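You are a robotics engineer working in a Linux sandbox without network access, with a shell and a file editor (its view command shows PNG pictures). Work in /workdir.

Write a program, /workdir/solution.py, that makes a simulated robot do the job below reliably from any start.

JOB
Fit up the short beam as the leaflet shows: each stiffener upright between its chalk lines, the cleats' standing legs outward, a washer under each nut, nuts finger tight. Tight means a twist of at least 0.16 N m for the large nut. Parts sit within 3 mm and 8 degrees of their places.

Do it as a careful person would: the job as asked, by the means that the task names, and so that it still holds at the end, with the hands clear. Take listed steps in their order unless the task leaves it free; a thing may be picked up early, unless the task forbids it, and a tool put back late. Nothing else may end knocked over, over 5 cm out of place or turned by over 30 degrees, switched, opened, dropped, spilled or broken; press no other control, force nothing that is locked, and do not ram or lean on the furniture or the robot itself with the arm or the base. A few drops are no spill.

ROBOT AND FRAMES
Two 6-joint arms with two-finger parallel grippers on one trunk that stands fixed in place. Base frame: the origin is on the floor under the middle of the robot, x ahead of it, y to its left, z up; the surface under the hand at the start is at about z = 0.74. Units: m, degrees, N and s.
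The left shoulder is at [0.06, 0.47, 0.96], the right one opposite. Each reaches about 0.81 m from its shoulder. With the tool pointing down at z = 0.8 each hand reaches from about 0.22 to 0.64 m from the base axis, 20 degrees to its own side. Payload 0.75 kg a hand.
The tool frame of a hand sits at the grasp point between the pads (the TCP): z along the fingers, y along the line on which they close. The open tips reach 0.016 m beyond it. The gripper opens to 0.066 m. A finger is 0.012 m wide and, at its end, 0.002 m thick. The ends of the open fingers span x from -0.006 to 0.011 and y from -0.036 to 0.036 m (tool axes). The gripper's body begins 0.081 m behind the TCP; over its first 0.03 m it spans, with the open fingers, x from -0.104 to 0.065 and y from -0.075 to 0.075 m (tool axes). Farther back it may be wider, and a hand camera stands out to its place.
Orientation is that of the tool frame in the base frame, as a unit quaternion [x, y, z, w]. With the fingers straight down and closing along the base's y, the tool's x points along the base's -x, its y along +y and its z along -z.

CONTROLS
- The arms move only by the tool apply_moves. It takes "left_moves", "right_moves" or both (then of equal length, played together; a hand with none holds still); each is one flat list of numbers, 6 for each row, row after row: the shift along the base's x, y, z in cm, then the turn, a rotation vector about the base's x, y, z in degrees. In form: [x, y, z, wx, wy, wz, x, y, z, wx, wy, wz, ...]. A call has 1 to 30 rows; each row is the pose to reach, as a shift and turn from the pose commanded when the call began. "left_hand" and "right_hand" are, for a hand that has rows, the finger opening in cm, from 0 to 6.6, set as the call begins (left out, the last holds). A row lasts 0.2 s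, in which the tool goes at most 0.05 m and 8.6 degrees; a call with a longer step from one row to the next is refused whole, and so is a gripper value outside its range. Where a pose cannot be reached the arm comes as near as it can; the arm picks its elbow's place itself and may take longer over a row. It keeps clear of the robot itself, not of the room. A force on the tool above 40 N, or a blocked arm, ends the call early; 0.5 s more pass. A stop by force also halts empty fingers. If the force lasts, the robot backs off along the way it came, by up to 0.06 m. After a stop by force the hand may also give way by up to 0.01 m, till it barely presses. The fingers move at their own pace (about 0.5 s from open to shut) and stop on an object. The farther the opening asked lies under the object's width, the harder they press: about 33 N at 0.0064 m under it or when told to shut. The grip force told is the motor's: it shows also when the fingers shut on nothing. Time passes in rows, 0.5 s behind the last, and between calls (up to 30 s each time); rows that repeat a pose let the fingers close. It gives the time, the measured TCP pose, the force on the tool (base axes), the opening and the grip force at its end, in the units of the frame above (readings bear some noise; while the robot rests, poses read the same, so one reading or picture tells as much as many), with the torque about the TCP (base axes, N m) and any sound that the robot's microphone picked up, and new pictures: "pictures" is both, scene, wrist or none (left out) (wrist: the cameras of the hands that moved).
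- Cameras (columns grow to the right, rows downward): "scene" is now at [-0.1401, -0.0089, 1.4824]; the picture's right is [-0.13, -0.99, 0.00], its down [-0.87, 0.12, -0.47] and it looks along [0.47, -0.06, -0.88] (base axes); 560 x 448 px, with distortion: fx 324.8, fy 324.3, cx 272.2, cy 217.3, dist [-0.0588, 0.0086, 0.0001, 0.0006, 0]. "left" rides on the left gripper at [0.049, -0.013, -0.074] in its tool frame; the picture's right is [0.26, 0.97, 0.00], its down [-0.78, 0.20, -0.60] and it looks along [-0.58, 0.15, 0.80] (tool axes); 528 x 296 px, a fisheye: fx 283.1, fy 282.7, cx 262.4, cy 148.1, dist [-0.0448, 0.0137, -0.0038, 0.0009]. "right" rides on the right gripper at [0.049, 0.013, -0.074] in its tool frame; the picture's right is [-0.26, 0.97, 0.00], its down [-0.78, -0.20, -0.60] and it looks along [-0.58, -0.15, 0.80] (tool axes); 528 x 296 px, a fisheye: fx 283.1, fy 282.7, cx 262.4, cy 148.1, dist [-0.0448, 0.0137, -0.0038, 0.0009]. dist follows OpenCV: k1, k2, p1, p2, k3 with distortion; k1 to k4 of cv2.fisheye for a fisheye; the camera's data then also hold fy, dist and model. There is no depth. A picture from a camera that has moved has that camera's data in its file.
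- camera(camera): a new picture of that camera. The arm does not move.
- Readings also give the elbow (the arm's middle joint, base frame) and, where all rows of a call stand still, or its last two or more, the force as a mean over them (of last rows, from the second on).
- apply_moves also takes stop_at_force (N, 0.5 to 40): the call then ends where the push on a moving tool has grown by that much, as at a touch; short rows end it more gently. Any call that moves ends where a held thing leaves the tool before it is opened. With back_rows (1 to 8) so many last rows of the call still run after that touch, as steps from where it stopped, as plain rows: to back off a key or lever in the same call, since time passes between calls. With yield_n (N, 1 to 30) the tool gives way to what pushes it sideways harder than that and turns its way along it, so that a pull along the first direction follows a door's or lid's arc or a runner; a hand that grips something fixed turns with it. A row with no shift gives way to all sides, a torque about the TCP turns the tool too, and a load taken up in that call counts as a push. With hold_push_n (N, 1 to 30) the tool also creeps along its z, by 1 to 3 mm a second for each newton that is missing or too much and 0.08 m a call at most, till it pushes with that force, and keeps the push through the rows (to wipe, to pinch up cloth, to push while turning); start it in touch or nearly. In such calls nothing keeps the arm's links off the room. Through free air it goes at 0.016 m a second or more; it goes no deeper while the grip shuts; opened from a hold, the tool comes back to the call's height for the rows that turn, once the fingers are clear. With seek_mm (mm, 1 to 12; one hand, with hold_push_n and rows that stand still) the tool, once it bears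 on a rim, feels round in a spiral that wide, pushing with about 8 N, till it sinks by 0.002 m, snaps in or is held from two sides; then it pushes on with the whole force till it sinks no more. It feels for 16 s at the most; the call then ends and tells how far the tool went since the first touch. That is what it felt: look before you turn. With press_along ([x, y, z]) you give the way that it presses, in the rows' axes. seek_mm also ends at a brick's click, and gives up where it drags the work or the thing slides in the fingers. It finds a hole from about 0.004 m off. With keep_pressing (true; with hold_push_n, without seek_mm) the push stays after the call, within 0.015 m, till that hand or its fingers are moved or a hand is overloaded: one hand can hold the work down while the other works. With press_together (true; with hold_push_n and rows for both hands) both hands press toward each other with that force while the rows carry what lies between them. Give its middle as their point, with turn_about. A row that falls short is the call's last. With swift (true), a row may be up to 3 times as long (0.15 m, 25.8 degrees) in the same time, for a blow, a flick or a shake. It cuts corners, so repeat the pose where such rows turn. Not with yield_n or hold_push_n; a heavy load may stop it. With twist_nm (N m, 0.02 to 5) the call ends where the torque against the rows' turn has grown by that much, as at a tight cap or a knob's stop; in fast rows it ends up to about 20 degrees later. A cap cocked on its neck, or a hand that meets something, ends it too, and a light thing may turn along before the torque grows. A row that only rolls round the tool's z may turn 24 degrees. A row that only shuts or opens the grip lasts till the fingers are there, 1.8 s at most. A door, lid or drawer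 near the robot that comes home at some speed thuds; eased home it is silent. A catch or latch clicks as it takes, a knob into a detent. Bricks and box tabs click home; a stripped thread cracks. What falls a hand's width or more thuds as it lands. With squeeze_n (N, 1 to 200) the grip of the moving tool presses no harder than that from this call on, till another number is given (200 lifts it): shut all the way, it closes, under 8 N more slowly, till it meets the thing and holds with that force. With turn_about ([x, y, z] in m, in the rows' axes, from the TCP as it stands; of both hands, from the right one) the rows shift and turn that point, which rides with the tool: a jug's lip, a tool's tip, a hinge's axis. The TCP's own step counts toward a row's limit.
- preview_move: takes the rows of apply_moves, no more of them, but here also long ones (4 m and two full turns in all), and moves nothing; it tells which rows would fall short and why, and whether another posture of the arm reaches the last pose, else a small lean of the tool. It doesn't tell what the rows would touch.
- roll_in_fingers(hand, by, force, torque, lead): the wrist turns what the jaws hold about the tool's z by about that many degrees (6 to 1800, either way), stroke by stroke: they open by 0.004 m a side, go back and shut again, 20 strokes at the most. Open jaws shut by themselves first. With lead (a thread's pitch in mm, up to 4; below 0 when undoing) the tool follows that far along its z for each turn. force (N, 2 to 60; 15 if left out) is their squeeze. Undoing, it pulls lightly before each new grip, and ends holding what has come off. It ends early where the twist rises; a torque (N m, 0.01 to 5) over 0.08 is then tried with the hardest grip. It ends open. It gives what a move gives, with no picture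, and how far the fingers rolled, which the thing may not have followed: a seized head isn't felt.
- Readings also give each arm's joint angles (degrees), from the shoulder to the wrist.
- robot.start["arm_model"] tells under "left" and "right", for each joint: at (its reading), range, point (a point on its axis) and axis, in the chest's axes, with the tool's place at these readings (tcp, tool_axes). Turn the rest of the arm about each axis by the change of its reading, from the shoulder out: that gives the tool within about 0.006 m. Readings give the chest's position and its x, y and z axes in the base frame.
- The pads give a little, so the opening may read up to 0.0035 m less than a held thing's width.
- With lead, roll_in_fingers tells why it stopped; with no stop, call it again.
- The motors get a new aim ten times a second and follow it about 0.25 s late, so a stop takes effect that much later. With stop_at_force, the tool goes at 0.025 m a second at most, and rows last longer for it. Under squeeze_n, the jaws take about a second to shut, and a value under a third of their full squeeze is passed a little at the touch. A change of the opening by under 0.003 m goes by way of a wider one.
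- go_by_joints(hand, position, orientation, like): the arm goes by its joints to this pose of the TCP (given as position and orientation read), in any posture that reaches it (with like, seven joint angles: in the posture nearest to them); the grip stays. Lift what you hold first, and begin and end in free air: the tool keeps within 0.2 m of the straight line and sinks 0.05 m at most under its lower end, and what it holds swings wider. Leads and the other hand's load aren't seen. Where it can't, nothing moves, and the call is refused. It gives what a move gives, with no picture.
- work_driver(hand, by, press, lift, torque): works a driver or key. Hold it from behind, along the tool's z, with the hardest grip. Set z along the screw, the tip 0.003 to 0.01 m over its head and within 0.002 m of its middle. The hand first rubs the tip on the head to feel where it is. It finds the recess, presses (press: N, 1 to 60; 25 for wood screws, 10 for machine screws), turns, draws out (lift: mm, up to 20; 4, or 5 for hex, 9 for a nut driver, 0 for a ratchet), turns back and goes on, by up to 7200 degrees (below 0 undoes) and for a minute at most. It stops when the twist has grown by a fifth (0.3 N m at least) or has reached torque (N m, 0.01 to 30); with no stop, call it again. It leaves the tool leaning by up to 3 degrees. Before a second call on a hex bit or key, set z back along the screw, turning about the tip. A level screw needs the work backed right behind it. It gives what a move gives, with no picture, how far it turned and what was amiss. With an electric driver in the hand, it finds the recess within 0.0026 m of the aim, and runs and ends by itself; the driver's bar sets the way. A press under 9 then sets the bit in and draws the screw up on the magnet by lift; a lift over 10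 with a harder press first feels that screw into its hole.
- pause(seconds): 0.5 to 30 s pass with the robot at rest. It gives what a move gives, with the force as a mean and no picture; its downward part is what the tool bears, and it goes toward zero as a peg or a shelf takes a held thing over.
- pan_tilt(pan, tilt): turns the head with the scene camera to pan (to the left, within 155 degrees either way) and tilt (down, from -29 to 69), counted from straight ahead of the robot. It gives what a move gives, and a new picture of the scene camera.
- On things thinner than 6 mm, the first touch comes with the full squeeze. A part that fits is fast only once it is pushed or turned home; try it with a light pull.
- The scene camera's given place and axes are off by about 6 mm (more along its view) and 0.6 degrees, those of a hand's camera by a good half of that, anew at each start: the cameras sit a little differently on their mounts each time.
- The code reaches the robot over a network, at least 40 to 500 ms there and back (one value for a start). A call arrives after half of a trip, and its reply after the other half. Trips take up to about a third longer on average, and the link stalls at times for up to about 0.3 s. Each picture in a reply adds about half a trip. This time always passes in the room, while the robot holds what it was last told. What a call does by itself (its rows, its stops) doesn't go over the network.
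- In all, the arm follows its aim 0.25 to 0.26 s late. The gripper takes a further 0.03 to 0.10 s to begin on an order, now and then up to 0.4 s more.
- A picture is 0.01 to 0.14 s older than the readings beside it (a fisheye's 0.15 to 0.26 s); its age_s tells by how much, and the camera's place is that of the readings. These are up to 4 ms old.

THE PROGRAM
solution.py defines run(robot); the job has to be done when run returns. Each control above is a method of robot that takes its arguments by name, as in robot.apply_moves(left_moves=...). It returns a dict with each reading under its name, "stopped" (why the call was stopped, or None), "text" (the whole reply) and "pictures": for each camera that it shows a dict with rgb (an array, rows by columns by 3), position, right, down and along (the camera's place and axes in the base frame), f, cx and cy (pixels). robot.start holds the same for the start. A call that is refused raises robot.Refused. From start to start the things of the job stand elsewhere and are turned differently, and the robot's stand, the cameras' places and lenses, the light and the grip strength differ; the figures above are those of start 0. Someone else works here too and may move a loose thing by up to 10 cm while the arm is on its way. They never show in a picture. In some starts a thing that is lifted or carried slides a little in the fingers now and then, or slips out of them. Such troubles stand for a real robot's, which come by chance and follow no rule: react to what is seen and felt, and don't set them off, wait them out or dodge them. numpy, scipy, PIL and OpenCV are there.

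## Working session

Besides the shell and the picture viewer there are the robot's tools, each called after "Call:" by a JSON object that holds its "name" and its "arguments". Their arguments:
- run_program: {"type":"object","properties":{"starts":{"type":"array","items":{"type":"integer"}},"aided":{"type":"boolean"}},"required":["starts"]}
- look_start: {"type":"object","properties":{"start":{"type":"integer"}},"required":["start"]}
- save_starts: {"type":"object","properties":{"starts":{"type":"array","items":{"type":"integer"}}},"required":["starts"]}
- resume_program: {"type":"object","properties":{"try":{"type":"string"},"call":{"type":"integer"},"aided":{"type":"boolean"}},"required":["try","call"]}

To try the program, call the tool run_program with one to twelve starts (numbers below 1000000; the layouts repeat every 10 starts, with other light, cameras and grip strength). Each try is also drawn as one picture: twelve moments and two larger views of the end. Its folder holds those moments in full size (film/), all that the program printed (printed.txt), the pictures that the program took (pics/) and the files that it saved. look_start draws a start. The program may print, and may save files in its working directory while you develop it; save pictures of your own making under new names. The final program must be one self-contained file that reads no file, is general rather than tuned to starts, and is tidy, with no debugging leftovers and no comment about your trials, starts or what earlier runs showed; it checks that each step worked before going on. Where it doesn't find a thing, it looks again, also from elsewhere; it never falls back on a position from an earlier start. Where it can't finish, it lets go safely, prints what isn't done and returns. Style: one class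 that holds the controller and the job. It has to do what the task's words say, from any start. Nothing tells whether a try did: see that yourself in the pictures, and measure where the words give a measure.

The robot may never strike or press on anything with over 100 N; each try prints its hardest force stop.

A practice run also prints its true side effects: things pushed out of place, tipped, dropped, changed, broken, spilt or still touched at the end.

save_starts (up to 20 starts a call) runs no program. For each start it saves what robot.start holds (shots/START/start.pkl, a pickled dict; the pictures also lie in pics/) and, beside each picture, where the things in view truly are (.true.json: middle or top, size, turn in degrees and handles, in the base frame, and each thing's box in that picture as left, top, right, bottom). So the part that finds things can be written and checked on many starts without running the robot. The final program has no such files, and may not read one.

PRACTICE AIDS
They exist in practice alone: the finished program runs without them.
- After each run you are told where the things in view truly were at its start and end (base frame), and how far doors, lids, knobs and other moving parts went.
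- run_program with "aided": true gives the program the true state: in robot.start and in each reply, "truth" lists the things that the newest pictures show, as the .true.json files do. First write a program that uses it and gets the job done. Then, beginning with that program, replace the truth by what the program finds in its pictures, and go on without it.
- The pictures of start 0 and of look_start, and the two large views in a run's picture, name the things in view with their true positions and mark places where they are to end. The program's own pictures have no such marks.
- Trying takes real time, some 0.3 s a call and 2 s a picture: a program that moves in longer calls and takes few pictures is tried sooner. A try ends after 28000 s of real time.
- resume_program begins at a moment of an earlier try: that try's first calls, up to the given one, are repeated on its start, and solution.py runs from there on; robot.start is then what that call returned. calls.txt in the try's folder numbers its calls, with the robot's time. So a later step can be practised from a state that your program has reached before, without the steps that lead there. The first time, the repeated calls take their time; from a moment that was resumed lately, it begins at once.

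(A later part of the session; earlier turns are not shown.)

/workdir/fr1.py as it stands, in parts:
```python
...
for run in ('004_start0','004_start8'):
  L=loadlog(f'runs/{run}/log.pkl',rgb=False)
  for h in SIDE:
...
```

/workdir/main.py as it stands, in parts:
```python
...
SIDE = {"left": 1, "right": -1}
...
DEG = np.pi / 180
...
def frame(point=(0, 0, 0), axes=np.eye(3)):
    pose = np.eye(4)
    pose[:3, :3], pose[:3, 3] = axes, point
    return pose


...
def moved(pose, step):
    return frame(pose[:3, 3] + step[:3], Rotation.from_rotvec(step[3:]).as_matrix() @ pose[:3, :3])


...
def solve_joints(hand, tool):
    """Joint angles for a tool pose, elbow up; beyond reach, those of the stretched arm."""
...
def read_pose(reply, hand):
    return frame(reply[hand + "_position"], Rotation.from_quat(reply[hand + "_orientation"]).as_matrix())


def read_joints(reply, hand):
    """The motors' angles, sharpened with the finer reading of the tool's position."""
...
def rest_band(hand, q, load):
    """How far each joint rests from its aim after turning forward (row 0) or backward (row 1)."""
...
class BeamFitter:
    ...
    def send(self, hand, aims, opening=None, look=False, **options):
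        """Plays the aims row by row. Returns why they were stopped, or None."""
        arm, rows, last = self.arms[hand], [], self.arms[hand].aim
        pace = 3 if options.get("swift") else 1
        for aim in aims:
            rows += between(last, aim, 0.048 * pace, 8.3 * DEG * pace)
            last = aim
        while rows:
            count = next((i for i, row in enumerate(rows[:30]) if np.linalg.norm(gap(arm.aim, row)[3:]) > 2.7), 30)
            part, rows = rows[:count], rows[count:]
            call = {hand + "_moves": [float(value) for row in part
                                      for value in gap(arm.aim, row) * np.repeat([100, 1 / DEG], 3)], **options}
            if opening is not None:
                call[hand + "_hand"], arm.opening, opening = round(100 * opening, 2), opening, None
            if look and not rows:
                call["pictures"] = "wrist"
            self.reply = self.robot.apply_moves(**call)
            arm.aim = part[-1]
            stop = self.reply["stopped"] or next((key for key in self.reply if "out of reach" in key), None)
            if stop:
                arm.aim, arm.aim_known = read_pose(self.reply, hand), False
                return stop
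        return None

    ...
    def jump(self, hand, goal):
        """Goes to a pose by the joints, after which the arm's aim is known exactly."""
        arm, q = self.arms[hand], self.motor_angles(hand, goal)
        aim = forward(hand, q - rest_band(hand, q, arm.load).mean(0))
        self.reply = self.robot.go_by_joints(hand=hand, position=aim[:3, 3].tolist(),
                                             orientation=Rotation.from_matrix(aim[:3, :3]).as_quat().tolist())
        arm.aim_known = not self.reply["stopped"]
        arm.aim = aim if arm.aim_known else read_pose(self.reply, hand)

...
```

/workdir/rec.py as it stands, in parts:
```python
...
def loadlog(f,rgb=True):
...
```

```bash
cd /workdir && head -130 runs/009_start33/dev.txt | cut -c1-220; ls runs/009_start33/ov | head -100 | tr '\n' ' '
```

```text
5/6s survey le[651   7] ra[261  61] wa[258 142] wa[260  88] wa[262  34] wa[265 -20] ho[286 293] st[286 293] ho[ 269 -375] st[ 269 -375] nu[ 258 -147] nu[ 259 -237] nu[ 345 -256] nu[298 -86] cl[434 311] cl[ 403 -347]
10/41s arm left True [445.  -46.4 751.2] [-0.7 -0.   0.   2.1  0.2  0.9] [ 3.2 -1.5 -1.8]
16/66s arm right True [441.3 -50.4 750.1] [ 0.   0.5 -0.5 -0.6  2.1  0.4] [-0.9 -0.6 -0.8]
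17/71s PLAN stiffener [-144.2  341.    -9. ] y-90 -> 0 seat left c1.5 t25 h-90>-0 0s
18/76s  see True s0.90 q0.55 n67 [-143.9  343.    -9.5] y-90 moved [ 0.3  2.  -0.5] beam s0.73 q0.57 n82 true [0.3, 0.295] z0.743 y-90 t0
19/79s  see True s0.95 q0.65 n77 [-143.6  343.    -9.2] y-90 moved [ 0.3 -0.1  0.3] beam s0.67 q0.55 n63 true [0.3, 0.295] z0.743 y-90 t0
22/84s  grasp w 0.0076 21.9 off [ 0.6 -0.7 -0.3]
23/90s  held [ 0.1 -0.1 -0.4] [ 0.1  0.3 -0.1]  beam s0.99 q0.89 n264 at [  1.8  46.4 102.5] y1 lean0.4 true [0.447, -0.002] z0.854 y1 t0
24/92s  held [-0.  0. -0.] [-0.  -0.1  0. ]  beam s0.99 q0.89 n246 at [ 1.1 45.1 88.7] y0 lean0.2 true [0.446, -0.004] z0.841 y0 t0
26/96s   contact move err [-0.1 -0.1  0.3] F [1.0, -1.4, -1.3] [-0.  44.8 69.3] y-0
27/98s   contact move err [-0.2  0.   0.4] F [0.3, -1.0, -2.5] [-0.2 44.9 47.9] y-0
28/100s   contact move err [ 0.7 -3.9  4.2] F [-7.8, 7.7, -2.8] [ 0.9 40.5 45.7] y0
31/106s  seated False [ 0.  42.  43.5] y-0 lean1.1 beam s0.95 q0.80 n228 true [0.445, -0.008] z0.795 y0 t0
31/106s FAULT RuntimeError: the stiffener is not on its seat
31/106s PLAN stiffener [ 0.  42.  43.5] y-0 -> 0 seat right c1.0 t26 h-0>-0 0s
33/120s  see True s0.91 q0.69 n93 [ 0.7 42.1 43.3] y-0 moved [ 0.7  0.  -0.2] beam s0.98 q0.84 n249 true [0.445, -0.008] z0.795 y0 t0
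36/125s  grasp w 0.0076 22.1 off [0.8 0.  0.1]
37/128s  held [ 0.3 -0.1  0.4] [0.2 0.2 0. ]  beam s0.98 q0.86 n277 at [ -0.1  47.5 101.9] y0 lean0.5 true [0.444, -0.003] z0.854 y0 t1
38/130s  held [ 0.1 -0.   0.1] [-0.   0.2  0.1]  beam s0.99 q0.87 n236 at [ 0.9 45.  88. ] y0 lean0.1 true [0.445, -0.005] z0.84 y0 t0
43/139s   contact move err [0.4 1.6 3.5] F [0.0, 2.0, -2.3] [ 0.5 46.6 72.5] y0
44/141s   contact move err [1.  1.1 3.6] F [-0.8, -0.4, -3.0] [ 1.1 46.4 51.1] y-0
45/143s   contact move err [0.9 1.8 3.3] F [-0.2, 0.5, -1.7] [ 1.  47.2 44.9] y-0
48/148s  seated True [ 0.1 45.5 43.5] y-0 lean1.3 beam s0.98 q0.86 n231 true [0.444, -0.004] z0.795 y0 t0
48/148s PLAN stiffener [-170.5 -327.4   -9. ] y-91 -> 1 seat right c1.1 t-10 h89>180 0s
49/154s  see True s0.88 q0.71 n72 [-158.5 -343.8   -8. ] y-90 moved [ 12.  -16.4   1. ] beam nofit true [0.3, -0.395] z0.743 y-90 t0
49/154s PLAN stiffener [-158.5 -343.8   -8. ] y-90 -> 1 seat right c1.0 t10 h-90>-0 0s
51/164s  see True s0.82 q0.76 n51 [-143.9 -344.4   -9. ] y-90 moved [14.6 -0.7 -1. ] beam nofit true [0.3, -0.395] z0.743 y-90 t0
51/164s PLAN stiffener [-143.9 -344.4   -9. ] y-90 -> 1 seat right c1.0 t10 h-90>-0 0s
52/168s  see True s0.92 q0.71 n83 [-144.3 -345.5   -9.6] y-90 moved [-0.4 -1.  -0.6] beam nofit true [0.3, -0.395] z0.743 y-90 t0
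55/173s  grasp w 0.0073 22.0 off [-0.6  0.  -0.2]
56/179s  held [ 1. -0.  5.] [0.1 0.2 0. ]  beam s0.94 q0.82 n194 at [ -0.3 -44.8  96.3] y-0 lean0.4 true [0.444, -0.095] z0.847 y0 t1
57/181s  held [-0.  0.  0.] [-0. -0.  0.]  beam s0.95 q0.82 n181 at [  1.9 -44.7  88.9] y0 lean0.3 true [0.446, -0.095] z0.841 y0 t0
59/185s   contact move err [-0.3 -0.1  2.5] F [2.8, 1.4, 0.7] [ -0.1 -45.   71.5] y-0
60/187s   contact move err [ 0.2 -1.   1.6] F [0.9, 1.3, -1.6] [  0.2 -46.   49.1] y-0
61/189s   contact move err [ 0.  -1.1  2.9] F [0.8, 0.1, 0.3] [  0.1 -46.2  44.4] y0
64/194s  seated True [ -0.1 -46.5  43.1] y-0 lean0.4 beam s0.97 q0.83 n192 true [0.444, -0.096] z0.795 y0 t0
64/194s PLAN cleat [  4.1 356.4 -12. ] y-13 -> 0 seat left c0.1 t-0 h-103>-0 0s
66/205s  see True s0.91 q0.81 n159 [  5.1 355.9 -12.2] y-14 moved [ 1.  -0.5 -0.2] beam s0.95 q0.79 n59 true [0.449, 0.306] z0.74 y-14 t0
67/207s  see True s0.90 q0.70 n188 [  4.9 355.9 -12.1] y-14 moved [-0.1 -0.   0.1] beam nofit true [0.449, 0.306] z0.74 y-14 t0
70/212s  grasp w 0.0055 22.2 off [-0.3 -0.8  0. ]
71/219s  held [-0.2 -0.  -0.2] [-0.4  0.5  0.2]  beam s1.00 q0.92 n34 at [  2.7 162.4 100.3] y90 lean0.4 true [0.449, 0.113] z0.851 y90 t1
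72/221s  held [ 0.1  0.  -0.1] [-0.1  0.2  0.1]  beam s1.00 q0.98 n27 at [ -0.8 161.8  74.7] y90 lean0.5 true [0.445, 0.113] z0.826 y90 t0
77/229s   contact move err [2.8 0.  5.1] F [1.1, 1.2, 5.1] [  3.4 162.2  63.8] y90
78/231s   contact move err [-0.6 -1.1  0.1] F [-0.2, 0.6, -7.7] [  2.8 161.1  72. ] y90
79/233s  held [ 0.8 -0.  -0.4] [ 0.1  1.6 -0.1]  beam nofit at [  0.4 162.6  75.2] y90 lean1.6 true [0.447, 0.113] z0.825 y90 t1
81/237s   contact move err [-0.1  0.1  1.1] F [1.0, -1.1, -3.8] [ -0.  162.6  59.5] y90
82/238s   contact move err [-0.7  0.1 -0.8] F [0.1, -0.2, -3.5] [ -0.5 162.6  46.7] y90
83/240s   contact move err [ 0.2 -0.   2.8] F [-1.1, 2.0, 1.5] [  0.2 162.5  44.3] y90
86/245s  seated True [  0.7 163.5  43.9] y90 lean0.4 beam s0.98 q0.91 n66 true [0.446, 0.113] z0.795 y90 t0
86/245s PLAN cleat [ -36.6 -300.7  -12. ] y-77 -> 1 seat right c0.0 t-0 h13>-0 0s
88/254s  see True s0.87 q0.70 n166 [ -36.7 -300.9  -12.2] y-76 moved [-0.1 -0.3 -0.2] beam s0.94 q0.75 n41 true [0.408, -0.35] z0.74 y-76 t0
89/257s  see True s0.87 q0.61 n184 [ -36.7 -300.9  -12.2] y-76 moved [-0.   0.1 -0. ] beam nofit true [0.408, -0.35] z0.74 y-76 t0
92/262s  grasp w 0.0057 21.9 off [ 1.1 -1.9 -0. ]
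93/266s  held [0.5 0.4 1.5] [-0.5 -0.3  0.2]  beam s0.98 q0.94 n29 at [   1.5 -161.4   98.6] y-90 lean0.8 true [0.447, -0.212] z0.851 y-90 t0
94/269s  held [ 0.1 -0.  -0.1] [ 0.1 -0.   0.1]  beam nofit at [   0.6 -163.    74.6] y-90 lean0.2 true [0.446, -0.213] z0.827 y-90 t1
96/272s   contact move err [ 0.8 -0.4 -0.2] F [-0.4, 1.0, -3.4] [   0.5 -163.    58.1] y-90
97/274s   contact move err [-0.5  0.5  0.3] F [1.7, 0.7, -3.3] [  -0.6 -162.    47.8] y-90
98/276s   contact move err [ 0.6 -0.2  1.9] F [0.1, 0.3, -1.6] [   0.4 -162.7   43.4] y-90
101/281s  seated True [   1.4 -162.9   42.7] y-90 lean0.6 beam s0.99 q0.90 n58 true [0.446, -0.213] z0.795 y-89 t0
101/281s PLAN washer [-173.2  135.9    4. ] y-88 -> 0 seat left c0.4 t-10 h-69>-0 1s
103/292s  see True s0.92 q0.77 n63 [-175.4  132.8    5.6] y-88 moved [-2.2 -3.1  1.6] beam s0.98 q0.83 n81 true [0.27, 0.082] z0.756 y-90 t0
104/295s  see True s0.95 q0.82 n78 [-175.2  133.1    5.8] y-88 moved [0.2 0.3 0.2] beam s0.84 q0.70 n39 true [0.27, 0.082] z0.756 y-90 t0
107/300s  grasp w 0.0268 22.3 off [-0.2 -0.6 -0.2]
108/305s  held [-1.1 -0.3  1.8] [ 0.2  0.9 -0. ]  beam s1.00 q0.91 n47 at [ 31.1 152.1  90.3] y0 lean0.5 true [0.477, 0.103] z0.842 y-22 t1
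109/308s  held [ 0.3 -0.1 -0.1] [ 0.1 -0.5  0. ]  beam s1.00 q0.88 n51 at [ 26.  148.4  74.3] y0 lean0.2 true [0.473, 0.099] z0.826 y-23 t0
112/313s   contact move err [-0.9 -0.3  0.4] F [-1.1, -0.3, 1.8] [ 27.  149.6  59.8] y0
113/314s   contact move err [-1.1 -0.2  0.6] F [-8.1, 6.1, -0.5] [ 26.8 149.7  59.1] y0
114/316s   contact move err [-2.   0.  -1.7] F [-1.8, -0.8, 1.7] [ 25.9 150.   52.8] y0
117/321s  seated True [ 27.  149.8  52.5] y-0 lean0.2 beam s0.98 q0.79 n90 true [0.473, 0.1] z0.801 y-23 t0
117/321s PLAN washer [-174.8  189.9    4. ] y-88 -> 1 seat left c0.4 t-0 h-69>-0 1s
118/327s  see True s0.94 q0.75 n62 [-174.7  186.8    3.8] y-88 moved [ 0.1 -3.1 -0.2] beam s0.83 q0.62 n47 true [0.27, 0.136] z0.756 y-90 t0
119/329s  see True s0.92 q0.76 n76 [-174.5  186.8    3.5] y-88 moved [ 0.2 -0.  -0.3] beam nofit true [0.27, 0.136] z0.756 y-90 t0
122/334s  grasp w 0.0267 21.5 off [ 0.2 -0.  -0. ]
123/340s  held [-0.7 -0.2  0.1] [-0.2 -0.  -0. ]  beam s0.94 q0.79 n145 at [-25.7 148.3  92.6] y0 lean0.5 true [0.42, 0.099] z0.845 y-21 t0
124/342s  held [-0.1 -0.1  0. ] [-0.  -0.6  0. ]  beam s0.90 q0.78 n142 at [-27.9 150.2  74.9] y0 lean0.7 true [0.418, 0.101] z0.827 y-22 t0
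126/346s   contact move err [-0.6  0.1  0.9] F [1.0, -2.7, 1.0] [-28.6 150.   60.3] y0
127/348s   contact move err [-0.6  0.1  1.4] F [-3.8, 1.5, -0.2] [-28.6 150.   59.9] y0
128/349s   contact move err [-0.  -0.1  1. ] F [-4.5, 2.4, 1.4] [-28.  149.9  55.5] y0
131/354s  seated True [-27.5 149.6  50.6] y-0 lean0.2 beam s0.89 q0.76 n170 true [0.418, 0.1] z0.801 y-21 t0
131/354s PLAN washer [-170.1   28.     4. ] y-88 -> 2 seat right c0.3 t0 h71>-0 1s
133/367s  see True s0.90 q0.67 n63 [-175.8   24.2    4.3] y-88 moved [-5.7 -3.7  0.3] beam s0.96 q0.77 n110 true [0.27, -0.026] z0.756 y-90 t0
134/369s  see True s0.91 q0.75 n77 [-176.1   24.5    3.9] y-88 moved [-0.2  0.3 -0.4] beam s0.85 q0.68 n37 true [0.27, -0.026] z0.756 y-90 t0
138/376s  grasp w 0.0273 22.2 off [-0.  -0.2 -0.1]
139/382s  held [ 0.6  0.  -0.1] [ 0.2 -0.4  0. ]  beam s0.94 q0.80 n51 at [  28. -151.   92.] y0 lean0.3 true [0.473, -0.201] z0.845 y-161 t0
140/384s  held [-0.1 -0.   0.3] [ 0.1 -0.  -0. ]  beam s0.94 q0.83 n50 at [  26.8 -150.6   72.9] y1 lean0.1 true [0.472, -0.201] z0.825 y-160 t1
145/392s   contact move err [-0.6  0.1 -0.9] F [-0.6, 0.3, 2.5] [  27.3 -149.9   58.5] y-0
146/394s   contact move err [-0.5 -0.2 -0.5] F [1.1, 0.9, -1.9] [  27.4 -150.2   58. ] y1
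147/395s   contact move err [-0.4 -0.8 -0.1] F [-0.7, -1.0, 4.8] [  27.5 -150.9   54.4] y1
150/400s  seated True [  27.8 -150.4   49.8] y0 lean0.2 beam s0.99 q0.69 n91 true [0.473, -0.201] z0.801 y-160 t0
150/400s PLAN washer [-171.7   81.9    4. ] y-88 -> 3 seat right c0.3 t0 h71>-0 1s
151/406s  see True s0.92 q0.74 n63 [-175.9   78.3    4.4] y-88 moved [-4.2 -3.6  0.4] beam s0.98 q0.79 n91 true [0.27, 0.028] z0.756 y-90 t0
152/408s  see True s0.89 q0.74 n77 [-176.1   78.2    3.8] y-88 moved [-0.2 -0.1 -0.6] beam s1.00 q0.73 n28 true [0.27, 0.028] z0.756 y-90 t0
157/417s  grasp w 0.027 22.3 off [-1.5  0.4 -0.3]
158/422s  held [ 0.5 -0.   0.3] [-0.2  0.2  0. ]  beam s0.95 q0.79 n148 at [ -28.4 -152.    93.2] y0 lean0.3 true [0.417, -0.202] z0.846 y-161 t0
159/424s  held [-0.   0.   0.1] [-0.2 -0.4  0. ]  beam s0.94 q0.79 n132 at [ -26.3 -151.4   74.5] y0 lean0.5 true [0.419, -0.201] z0.827 y-161 t0
163/431s   contact move err [ 0.1 -0.3  0. ] F [0.2, 1.9, 1.7] [ -27.9 -150.3   59.4] y1
164/433s   contact move err [-0.1 -0.4  0.4] F [0.4, 1.1, 1.1] [ -28.1 -150.4   58.9] y0
165/434s   contact move err [ 0.2 -0.2 -0.5] F [1.9, 0.8, 1.1] [ -27.7 -150.2   54. ] y0
168/439s  seated True [ -27.5 -149.8   50.7] y-0 lean0.3 beam s0.97 q0.83 n176 true [0.418, -0.2] z0.801 y-161 t0
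168/439s PLAN nut [-137.9  -38.4  -12. ] y-21 -> 0 seat left c0.3 t20 h-51>71 0s
170/451s  see False s0.86 q0.75 n57 [-137.9  -38.4  -12. ] y-21 moved [0. 0. 0.] beam s0.87 q0.66 n179 true [0.308, -0.089] z0.74 y-19 t0
170/451s notice nut 1
170/451s PLAN nut [-137.5  -38.6  -12. ] y-20 -> 0 seat left c0.3 t20 h-50>71 0s
171/456s  see False s0.88 q0.75 n57 [-137.5  -38.6  -12. ] y-20 moved [0. 0. 0.] beam s0.91 q0.68 n180 true [0.308, -0.089] z0.74 y-19 t0
171/456s notice nut 1
171/456s PLAN nut [-137.6  -38.6  -12. ] y-20 -> 0 seat left c0.3 t20 h-50>71 0s
172/462s  see False s0.86 q0.74 n57 [-137.6  -38.6  -12. ] y-20 moved [0. 0. 0.] beam s0.87 q0.69 n183 true [0.308, -0.089] z0.74 y-19 t0
172/462s notice nut 1
172/462s PLAN nut [-137.8  -38.7  -12. ] y-20 -> 0 seat left c0.3 t20 h-50>71 0s
173/467s  see False s0.88 q0.78 n57 [-137.8  -38.7  -12. ] y-20 moved [0. 0. 0.] beam s0.86 q0.67 n178 true [0.308, -0.089] z0.74 y-19 t0
173/467s notice nut 1
173/467s PLAN nut [-137.9  -38.6  -11.9] y-20 -> 0 seat left c0.3 t20 h-50>71 0s
174/472s  see False s0.89 q0.75 n56 [-137.9  -38.6  -11.9] y-20 moved [0. 0. 0.] beam s0.85 q0.67 n182 true [0.308, -0.089] z0.74 y-19 t0
174/472s notice nut 1
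174/472s PLAN nut [-138.   -38.8  -11.9] y-20 -> 0 seat left c0.3 t20 h-50>71 0s
175/477s  see False s0.88 q0.75 n58 [-138.   -38.8  -11.9] y-20 moved [0. 0. 0.] beam s0.85 q0.67 n177 true [0.308, -0.089] z0.74 y-19 t0
175/477s notice nut 1
175/477s PLAN nut [-138.1  -38.6  -11.9] y-20 -> 0 seat left c0.3 t20 h-50>71 0s
176/482s  see False s0.89 q0.75 n57 [-138.1  -38.6  -11.9] y-20 moved [0. 0. 0.] beam s0.87 q0.68 n182 true [0.308, -0.089] z0.74 y-19 t0
176/482s notice nut 1
176/482s PLAN nut [-138.   -38.7  -11.9] y-20 -> 0 seat left c0.3 t20 h-50>71 0s
177/487s  see False s0.88 q0.76 n57 [-138.   -38.7  -11.9] y-20 moved [0. 0. 0.] beam s0.86 q0.67 n181 true [0.308, -0.089] z0.74 y-19 t0
177/487s notice nut 1
177/487s PLAN nut [-137.9  -38.6  -11.9] y-20 -> 0 seat left c0.3 t20 h-50>71 0s
178/492s  see False s0.88 q0.76 n57 [-137.9  -38.6  -11.9] y-20 moved [0. 0. 0.] beam s0.86 q0.68 n178 true [0.308, -0.089] z0.74 y-19 t0
178/492s notice nut 1
178/492s PLAN nut [-138.   -38.6  -11.9] y-20 -> 0 seat left c0.3 t20 h-50>71 0s
179/497s  see False s0.88 q0.75 n57 [-138.   -38.6  -11.9] y-20 moved [0. 0. 0.] beam s0.86 q0.67 n182 true [0.308, -0.089] z0.74 y-19 t0
179/497s notice nut 1
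179/497s PLAN nut [-138.2  -38.7  -11.8] y-20 -> 0 seat left c0.3 t20 h-50>71 0s
0005_notice_cleat.jpg 0005_notice_nut.jpg 0018_see.jpg 0019_see.jpg 0023_held.jpg 0024_held.jpg 0031_seated.jpg 0033_see.jpg 0037_held.jpg 0038_held.jpg 0048_seated.jpg 0049_see.jpg 0051_see.jpg 0052_see.jpg 0056_held.jpg 0057_held.jpg 0064_seated.jpg 0066_see.jpg 0067_see.jpg 0071_held.jpg 0072_held.jpg 0079_held.jpg 0086_seated.jpg 0088_see.jpg 0089_see.jpg 0093_held.jpg 0094_held.jpg 0101_seated.jpg 0103_see.jpg 0104_see.jpg 0108_held.jpg 0109_held.jpg 0117_seated.jpg 0118_see.jpg 0119_see.jpg 0123_held.jpg 0124_held.jpg 0131_seated.jpg 0133_see.jpg 0134_see.jpg 0139_held.jpg 0140_held.jpg 0150_seated.jpg 0151_see.jpg 0152_see.jpg 0158_held.jpg 0159_held.jpg 0168_seated.jpg 0170_notice_nut.jpg 0170_see.jpg 0171_notice_nut.jpg 0171_see.jpg 0172_notice_nut.jpg 0172_see.jpg 0173_notice_nut.jpg 0173_see.jpg 0174_notice_nut.jpg 0174_see.jpg 0175_notice_nut.jpg 0175_see.jpg 0176_notice_nut.jpg 0176_see.jpg 0177_notice_nut.jpg 0177_see.jpg 0178_notice_nut.jpg 0178_see.jpg 0179_notice_nut.jpg 0179_see.jpg 0180_notice_nut.jpg 0180_see.jpg 0181_notice_nut.jpg 0181_see.jpg 0182_notice_nut.jpg 0182_see.jpg 0183_notice_nut.jpg 0183_see.jpg 0184_notice_nut.jpg 0184_see.jpg 0185_notice_nut.jpg 0185_see.jpg 0186_notice_nut.jpg 0186_see.jpg 0187_notice_nut.jpg 0187_see.jpg 0188_notice_nut.jpg 0188_see.jpg 0189_notice_nut.jpg 0189_see.jpg 0190_notice_nut.jpg 0190_see.jpg 0191_notice_nut.jpg 0191_see.jpg 0192_notice_nut.jpg 0192_see.jpg 0193_notice_nut.jpg 0193_see.jpg 0194_notice_nut.jpg 0194_see.jpg 0195_notice_nut.jpg 0195_see.jpg 
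```

View /workdir/runs/009_start33/ov/0170_see.jpg

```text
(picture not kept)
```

```bash
cd /workdir && cat rec.py dev.py && python3 -c "
import cv2,numpy as np
fs=['0049_see','0051_see','0052_see','0031_seated']
ims=[cv2.imread('runs/009_start33/ov/%s.jpg'%f) for f in fs]
cv2.imwrite('v/a.png',np.vstack([np.hstack(ims[:2]),np.hstack(ims[2:])]))"
```

```text
import pickle,cv2,time,numpy as np
class Rec:
    def __init__(s,robot):
        s._r=robot; s.start=robot.start; s.Refused=robot.Refused; s._f=open('log.pkl','wb'); s.n=0; s._put('start',{},robot.start)
    def _put(s,name,kw,r):
        r=dict(r); r['pictures']={k:{**{a:b for a,b in p.items() if a!='rgb'}} for k,p in r.get('pictures',{}).items()},
        r['pictures']=r['pictures'][0]
        for k,p in s._last.items() if name!='start' else s.start['pictures'].items():
            r['pictures'][k]['png']=cv2.imencode('.png',p['rgb'][:,:,::-1])[1].tobytes()
        pickle.dump((name,kw,r),s._f); s._f.flush()
    def note(s,**kw): pickle.dump(('note',kw,None),s._f); s._f.flush()
    def __getattr__(s,name):
        def f(**kw):
            r=getattr(s._r,name)(**kw); s.n+=1; s._last=r.get('pictures',{}); s._put(name,kw,r); return r
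        return f
def loadlog(f,rgb=True):
    out=[]; fh=open(f,'rb')
    while True:
        try: n,kw,r=pickle.load(fh)
        except (EOFError,pickle.UnpicklingError): return out
        if r and rgb:
            for p in r['pictures'].values(): p['rgb']=cv2.imdecode(np.frombuffer(p.pop('png'),np.uint8),1)[:,:,::-1].copy()
        out.append((n,kw,r))
import time
from main import *
from rec import Rec
np.set_printoptions(precision=1,suppress=True,linewidth=200)
NAMES={'stiffener plate':'stiffener','end cleat':'cleat','thick washer':'washer','large nut':'nut'}
def truth(r,kind,near=None):
    out=[t for t in r.get('truth',[]) if NAMES.get(t['name'])==kind]
    if near is not None: out.sort(key=lambda t:np.linalg.norm(np.array(t['centre'][:2])-near[:2]))
    return out
def tpose(t): return level([*t['centre'][:2],t['foot_top_z'][0]],t['yaw']*DEG)
def show(pic,items,name=None,s=1.5):
    im=cv2.resize(np.clip(pic.rgb[:,:,::-1]*(0.7+0.3*pic.free[...,None]),0,255).astype(np.uint8),None,fx=s,fy=s,interpolation=cv2.INTER_CUBIC).copy()
    for k,(thing,pose,*b) in enumerate(items):
        e=seen_edges(pic,thing,pose,b[0] if b else ())
        if len(e):
            for p in pixels_of(pic,carry(pose,e[:,:3])): cv2.circle(im,tuple(np.rint(((p+0.5)*s-0.5)*16).astype(int).tolist()),12,[(0,255,0),(255,0,255),(0,255,255),(255,255,0)][k%4],-1,cv2.LINE_AA,4)
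    if name: cv2.imwrite(name,im)
    return im
def fmt(M): return f"{M[:3,3]*1000} r{turn_of(M[:3,:3])/DEG}"
class Dev(BeamFitter):
    def __init__(s,robot): super().__init__(Rec(robot))
    def say(s,h,tag,goal=None,kind=None):
        r=s.reply; t=s.tool(h); e=''
        if goal is not None: g=gap(goal,t); e=f'err {g[:3]*1000} {g[3:]/DEG}'
        if kind:
            x=truth(r,kind,t[:3,3])
            if x: e+=f" true {x[0]['centre']} y{x[0]['yaw']} t{x[0]['tilt']}"
        snd=[l for l in r['text'].split('\n') if 'sound' in l or 'heard' in l]
        print(s.robot.n,tag,t[:3,3]*1000,e,'F',r[h+'_force'],'Mz',r[h+'_moment'][2],'w',r[h+'_grip_width'],r[h+'_finger_force'],r['stopped'] or '',*snd,flush=True)
    def boot(s,hands=SIDE):
        th=truth(s.robot.start,'stiffener'); bx=th[0]['centre'][0]+0.145; by=(th[0]['centre'][1]+th[1]['centre'][1])/2
        s.beam=s.beam_guess=level([bx,by,0.752])
        for h in SIDE: s.jump(h,pointing([0.25,0.43*SIDE[h],1.0]))
        for h in hands:
            g=SIDE[h]
            for k,(dx,dy,z,hd,tl,op) in enumerate([(-.12,.17,.98,-25,10,.066),(-.07,.2,.93,-80,0,.045),(-.10,.12,.90,20,15,.066),(-.12,.1,.93,-30,-15,.03),(-.03,.15,.88,-45,20,.066)]):
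                goal=pointing([bx+dx,by+g*dy,z],g*hd*DEG,tl*DEG)
                while stretch(h,goal)>0.58: goal=shifted(goal,(SHOULDER[h]-goal[:3,3])*[.02,.02,0])
                s.move(h,goal,opening=op,look=True); pic=s.hand_picture(h); a=s.sight_fingers(h,pic); pic=s.hand_picture(h); b=s.sight_beam(h,pic,SHAPES['beam'])
                print(h,k,'%.2f'%a.share,b and '%.2f %d'%(b.share,b.size),'beam',s.beam[:3,3]*1000,'off',s.arms[h].offsets/DEG,'mount',s.arms[h].mount[:3,3]*1000,'slack',s.arms[h].slack/DEG*10)
            s.move(h,pointing([0.28,0.35*g,1.0]))
    def snap(s,h,tag):
        import pickle
        pic=s.hand_picture(h); raw={k:v for k,v in s.reply['pictures'][h].items()}
        with open('snaps.pkl','ab') as f: pickle.dump(dict(tag=tag,hand=h,raw=raw,pose=pic.pose,tool=pic.tool,free=pic.free,truth=s.reply.get('truth'),beam=s.beam,n=s.robot.n,q=s.joints(h),offsets=s.arms[h].offsets.copy(),mount=s.arms[h].mount.copy(),width=s.reply[h+'_grip_width']),f)
        return pic
def snaps(f):
    import pickle
    out=[]; fh=open(f,'rb')
    while True:
        try: d=pickle.load(fh)
        except EOFError: return out
        p=picture(d['raw']); p.pose=d['pose']; p.tool=d['tool']; p.free=d['free']; d['pic']=p; out.append(SimpleNamespace(**d))
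def mont(ims,cols,name):
    ims=list(ims)
    while len(ims)%cols: ims.append(np.zeros_like(ims[0]))
    cv2.imwrite(name,np.vstack([np.hstack(ims[i:i+cols]) for i in range(0,len(ims),cols)]))
```

View /workdir/v/a.png

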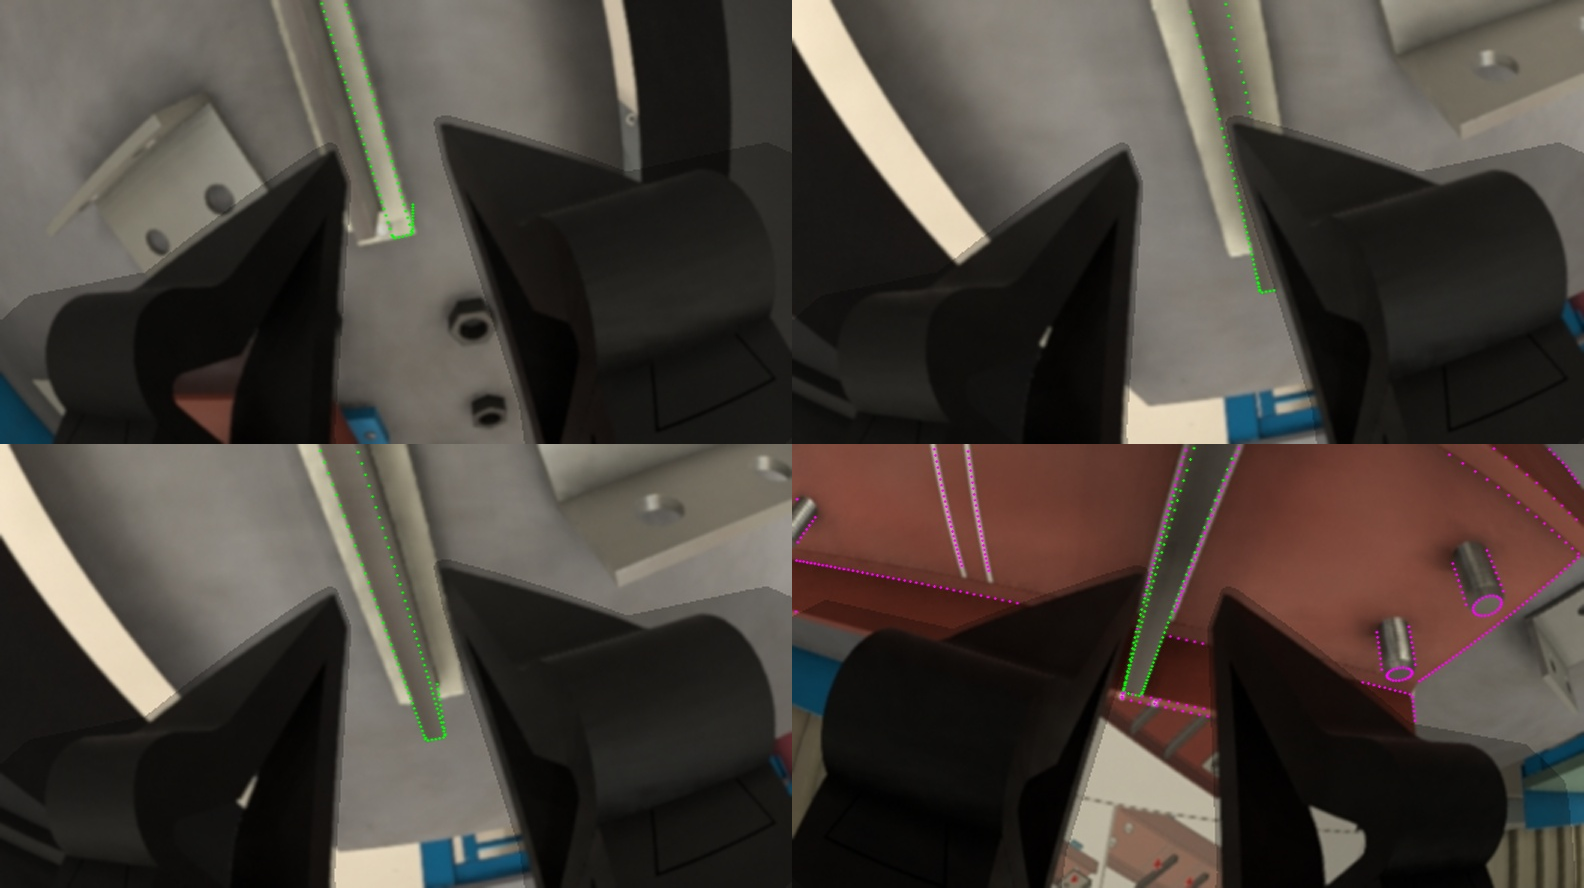

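```bash
cd /workdir && cat > t4.py <<'E'
import sys
from main import *
from rec import loadlog
np.set_printoptions(precision=2,suppress=True,linewidth=220)
L=loadlog(sys.argv[1]+'/log.pkl',False); a,b=int(sys.argv[2]),int(sys.argv[3]); load=float(sys.argv[4]) if len(sys.argv)>4 else 0
aim={h:read_pose(L[0][2],h) for h in SIDE}
for n,(name,kw,r) in enumerate(L):
    h=None
    if name=='go_by_joints':
        h=kw['hand']; aim[h]=frame(kw['position'],Rotation.from_quat(kw['orientation']).as_matrix())
    if name=='apply_moves':
        h='left' if 'left_moves' in kw else 'right'
        rows=np.array(kw[h+'_moves']).reshape(-1,6)/np.repeat([100,1/DEG],3); aim[h]=moved(aim[h],rows[-1])
        if r['stopped']: aim[h]=read_pose(r,h)
    if h and a<=n<=b:
        q=read_joints(r,h); qa=solve_joints(h,aim[h]); p=read_joints(L[n-1][2],h); band=rest_band(h,q,load)/DEG
        print(n,h,len(rows),'dq',(q-p)/DEG,'q-aim',(q-qa)/DEG,'pos',read_pose(r,h)[:3,3]*1000,'F',r[h+'_force'])
        if n==b: print('band',band,'q',q/DEG)
E
python3 t4.py runs/009_start33 22 31 0.34; python3 t4.py runs/009_start33 36 47 0.34
```

```text
22 left 1 dq [-0.15  0.13 -0.11  0.6   0.12 -0.5 ] q-aim [-0.16  0.17  0.42  0.51  0.15 -0.59] pos [305.  298.2 775.6] F [-5.3, 0.3, 4.8]
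23 left 26 dq [ -37.15   32.08  -89.69   83.11   41.38 -190.25] q-aim [ 0.17  0.75  0.46 -0.54  0.01  0.07] pos [445.2   0.7 883.6] F [0.0, 2.2, -1.8]
24 left 4 dq [-0.16  1.19  0.26  0.24 -1.04 -0.15] q-aim [ 0.26  1.11 -0.51 -0.85  0.77  0.45] pos [444.5  -0.9 870.4] F [0.0, 0.0, -2.5]
25 left 3 dq [-0.23 -0.1   0.93  0.57 -0.75 -0.25] q-aim [ 0.11  3.8  -0.27 -0.42  0.66  0.4 ] pos [443.1  -0.8 867.1] F [6.2, -8.5, -3.9]
26 left 7 dq [ 0.09  0.81  1.59  0.18 -2.54 -1.16] q-aim [-0.15  0.86  0.   -0.42  0.36  0.27] pos [443.3  -0.9 851. ] F [1.0, -1.4, -1.3]
27 left 5 dq [ 0.02  1.53  1.28  0.51 -2.58 -1.22] q-aim [-0.13  0.82  0.07 -0.49  0.32  0.32] pos [443.3  -0.6 829.6] F [0.3, -1.0, -2.5]
28 left 5 dq [-0.1   0.53 -0.48  0.11 -0.77 -0.61] q-aim [-0.19  0.87  0.88 -0.55  0.23  0.05] pos [444.3  -4.5 827.4] F [-7.8, 7.7, -2.8]
29 left 1 dq [-0.01  0.01  0.07 -0.02  0.    0.  ] q-aim [ 0.    1.95  0.3  -0.3   0.1   0.22] pos [444.   -4.3 826.9] F [3.5, -4.3, -2.7]
30 left 1 dq [-0.01  0.02  0.27  0.02 -0.24 -0.1 ] q-aim [-0.01  1.97  0.57 -0.28 -0.14  0.11] pos [443.6  -4.  825.3] F [0.5, -0.9, -0.7]
31 left 7 dq [-1.47 -5.25  3.16 -0.01  2.74 -0.39] q-aim [ 0.15  2.84  0.25  0.13 -0.55  0.3 ] pos [425.8  -1.5 860.2] F [3.8, -6.0, -2.1]
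band [[-0.18  0.73  0.1  -0.31 -0.16 -0.24]
 [ 0.18  3.73  1.31  0.09  0.28  0.24]] q [-58.57  46.75 -31.5   21.9   62.92 -69.14]
36 right 1 dq [ 0.14  0.05 -0.09 -0.52 -0.2   0.2 ] q-aim [-0.14  0.71  0.23  0.19  0.48 -0.27] pos [439.4   0.  829.8] F [-0.4, -0.8, 1.0]
37 right 11 dq [ 0.22 -4.18 -3.64  1.52  6.56 -3.21] q-aim [-0.13  0.66  0.52  0.46 -0.02  0.03] pos [438.6   2.6 888.9] F [-0.2, -0.1, -2.1]
38 right 4 dq [-0.16  0.67  1.44 -0.52 -1.72  0.6 ] q-aim [ 0.19  0.65  0.43  0.27 -0.1  -0.09] pos [439.6   0.3 875.1] F [0.8, 1.0, -1.7]
39 right 2 dq [0.05 0.42 0.14 0.02 0.34 0.24] q-aim [-0.19  0.97  0.38  0.29  0.39 -0.08] pos [438.1  -1.5 869.6] F [-3.3, -5.9, -3.5]
40 right 3 dq [-0.01 -0.27 -0.07  0.05 -0.11 -0.24] q-aim [-0.16  3.79  0.41  0.35  0.58 -0.27] pos [438.6  -0.6 872.8] F [2.5, 4.3, -4.7]
41 right 2 dq [ 0.05 -0.22  0.02 -0.03 -0.6   0.13] q-aim [-0.16  3.59  0.32  0.38  0.21 -0.19] pos [439.1   1.8 875.5] F [4.9, 7.8, -3.9]
42 right 3 dq [ 0.03  0.26  0.12  0.16  0.85 -0.05] q-aim [-0.06  0.95  0.41  0.56  0.27 -0.32] pos [436.9  -1.3 871.3] F [-3.9, -6.2, -3.8]
43 right 6 dq [ 0.    1.15  0.29 -0.56 -2.09  0.94] q-aim [ 0.25  1.   -0.44  0.62  0.9  -0.57] pos [439.2   2.  859.6] F [0.0, 2.0, -2.3]
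44 right 6 dq [-0.06  1.3   1.87 -0.88 -3.26  1.91] q-aim [0.19 0.65 0.3  0.41 0.17 0.01] pos [439.6   1.5 838.2] F [-0.8, -0.4, -3.0]
45 right 5 dq [ 0.02  0.54  0.22 -0.15 -0.8   0.45] q-aim [0.16 0.69 0.26 0.45 0.04 0.09] pos [439.5   2.2 832. ] F [-0.2, 0.5, -1.7]
46 right 1 dq [0.01 0.01 0.04 0.02 0.09 0.1 ] q-aim [0.02 1.85 0.5  0.14 0.22 0.08] pos [439.2   1.8 831.6] F [-0.9, -3.7, -2.8]
47 right 1 dq [-0.01 -0.01 -0.25 -0.03 -0.01 -0.01] q-aim [0.02 1.84 0.25 0.11 0.21 0.07] pos [440.    2.8 833.2] F [-2.1, -3.4, -0.7]
band [[-0.18  0.74  0.1  -0.09 -0.15 -0.24]
 [ 0.18  3.76  1.3   0.31  0.29  0.24]] q [ 57.72  48.96 -29.61 -24.42  56.36  69.09]
```

```bash
cd /workdir && cat > t5.py <<'E'
import sys
from main import *
from rec import loadlog
np.set_printoptions(precision=2,suppress=True,linewidth=220)
L=loadlog(sys.argv[1]+'/log.pkl',False); want=list(map(int,sys.argv[2:]))
aim={h:read_pose(L[0][2],h) for h in SIDE}
for n,(name,kw,r) in enumerate(L):
    h=None
    if name=='go_by_joints':
        h=kw['hand']; aim[h]=frame(kw['position'],Rotation.from_quat(kw['orientation']).as_matrix())
    if name=='apply_moves':
        h='left' if 'left_moves' in kw else 'right'
        rows=np.array(kw[h+'_moves']).reshape(-1,6)/np.repeat([100,1/DEG],3)
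        if n in want:
            q0=read_joints(L[n-1][2],h); print(n,'start aim-q0',(solve_joints(h,aim[h])-q0)/DEG, 'dt',r['time_s']-L[n-1][2]['time_s'])
            for row in rows: print('    ',(solve_joints(h,moved(aim[h],row))-q0)/DEG)
            print('  end',(read_joints(r,h)-q0)/DEG)
        aim[h]=moved(aim[h],rows[-1])
        if r['stopped']: aim[h]=read_pose(r,h)
E
python3 t5.py runs/009_start33 24 25 28 43 44
```

```text
24 start aim-q0 [-0.17 -0.75 -0.46  0.54 -0.01 -0.07] dt 2.1000000000000085
     [-0.28 -0.38  0.23  0.83 -0.94 -0.44]
     [-0.42  0.08  0.78  1.08 -1.81 -0.6 ]
     [-0.42  0.08  0.78  1.08 -1.81 -0.6 ]
     [-0.42  0.08  0.78  1.08 -1.81 -0.6 ]
  end [-0.16  1.19  0.26  0.24 -1.04 -0.15]
25 start aim-q0 [-0.26 -1.11  0.51  0.85 -0.77 -0.45] dt 1.7999999999999972
     [-0.22 -3.71  0.25  0.77 -0.55 -0.4 ]
     [-0.34 -3.91  1.2   0.98 -1.41 -0.65]
     [-0.34 -3.91  1.2   0.98 -1.41 -0.65]
  end [-0.23 -0.1   0.93  0.57 -0.75 -0.25]
28 start aim-q0 [ 0.13 -0.82 -0.07  0.49 -0.32 -0.32] dt 1.9000000000000057
     [ 0.09 -0.85 -0.08  0.55 -0.72 -0.47]
     [ 0.09 -0.85 -1.3   0.55 -0.72 -0.47]
     [ 0.09 -0.68 -1.32  0.59 -0.81 -0.53]
     [ 0.09 -0.51 -1.34  0.62 -0.91 -0.6 ]
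     [ 0.09 -0.34 -1.36  0.65 -1.   -0.66]
  end [-0.1   0.53 -0.48  0.11 -0.77 -0.61]
43 start aim-q0 [ 0.06 -0.95 -0.41 -0.56 -0.27  0.32] dt 2.200000000000017
     [ 0.05 -0.76 -0.18 -0.61 -0.75  0.47]
     [ 0.04 -0.58  0.01 -0.72 -1.2   0.68]
     [-0.22 -0.41  0.2  -0.83 -1.65  0.88]
     [-0.23 -0.22  0.38 -0.95 -2.1   1.09]
     [-0.24 -0.04  0.56 -1.06 -2.55  1.3 ]
     [-0.25  0.15  0.73 -1.18 -2.99  1.51]
  end [ 0.    1.15  0.29 -0.56 -2.09  0.94]
44 start aim-q0 [-0.25 -1.    0.44 -0.62 -0.9   0.57] dt 2.1999999999999886
     [-0.15 -0.69 -0.02 -0.62 -0.83  0.54]
     [-0.16 -0.44  0.34 -0.75 -1.37  0.82]
     [-0.22 -0.19  0.67 -0.88 -1.89  1.09]
     [-0.23  0.08  0.99 -1.01 -2.41  1.36]
     [-0.24  0.36  1.29 -1.15 -2.93  1.63]
     [-0.25  0.64  1.58 -1.28 -3.43  1.9 ]
  end [-0.06  1.3   1.87 -0.88 -3.26  1.91]
```

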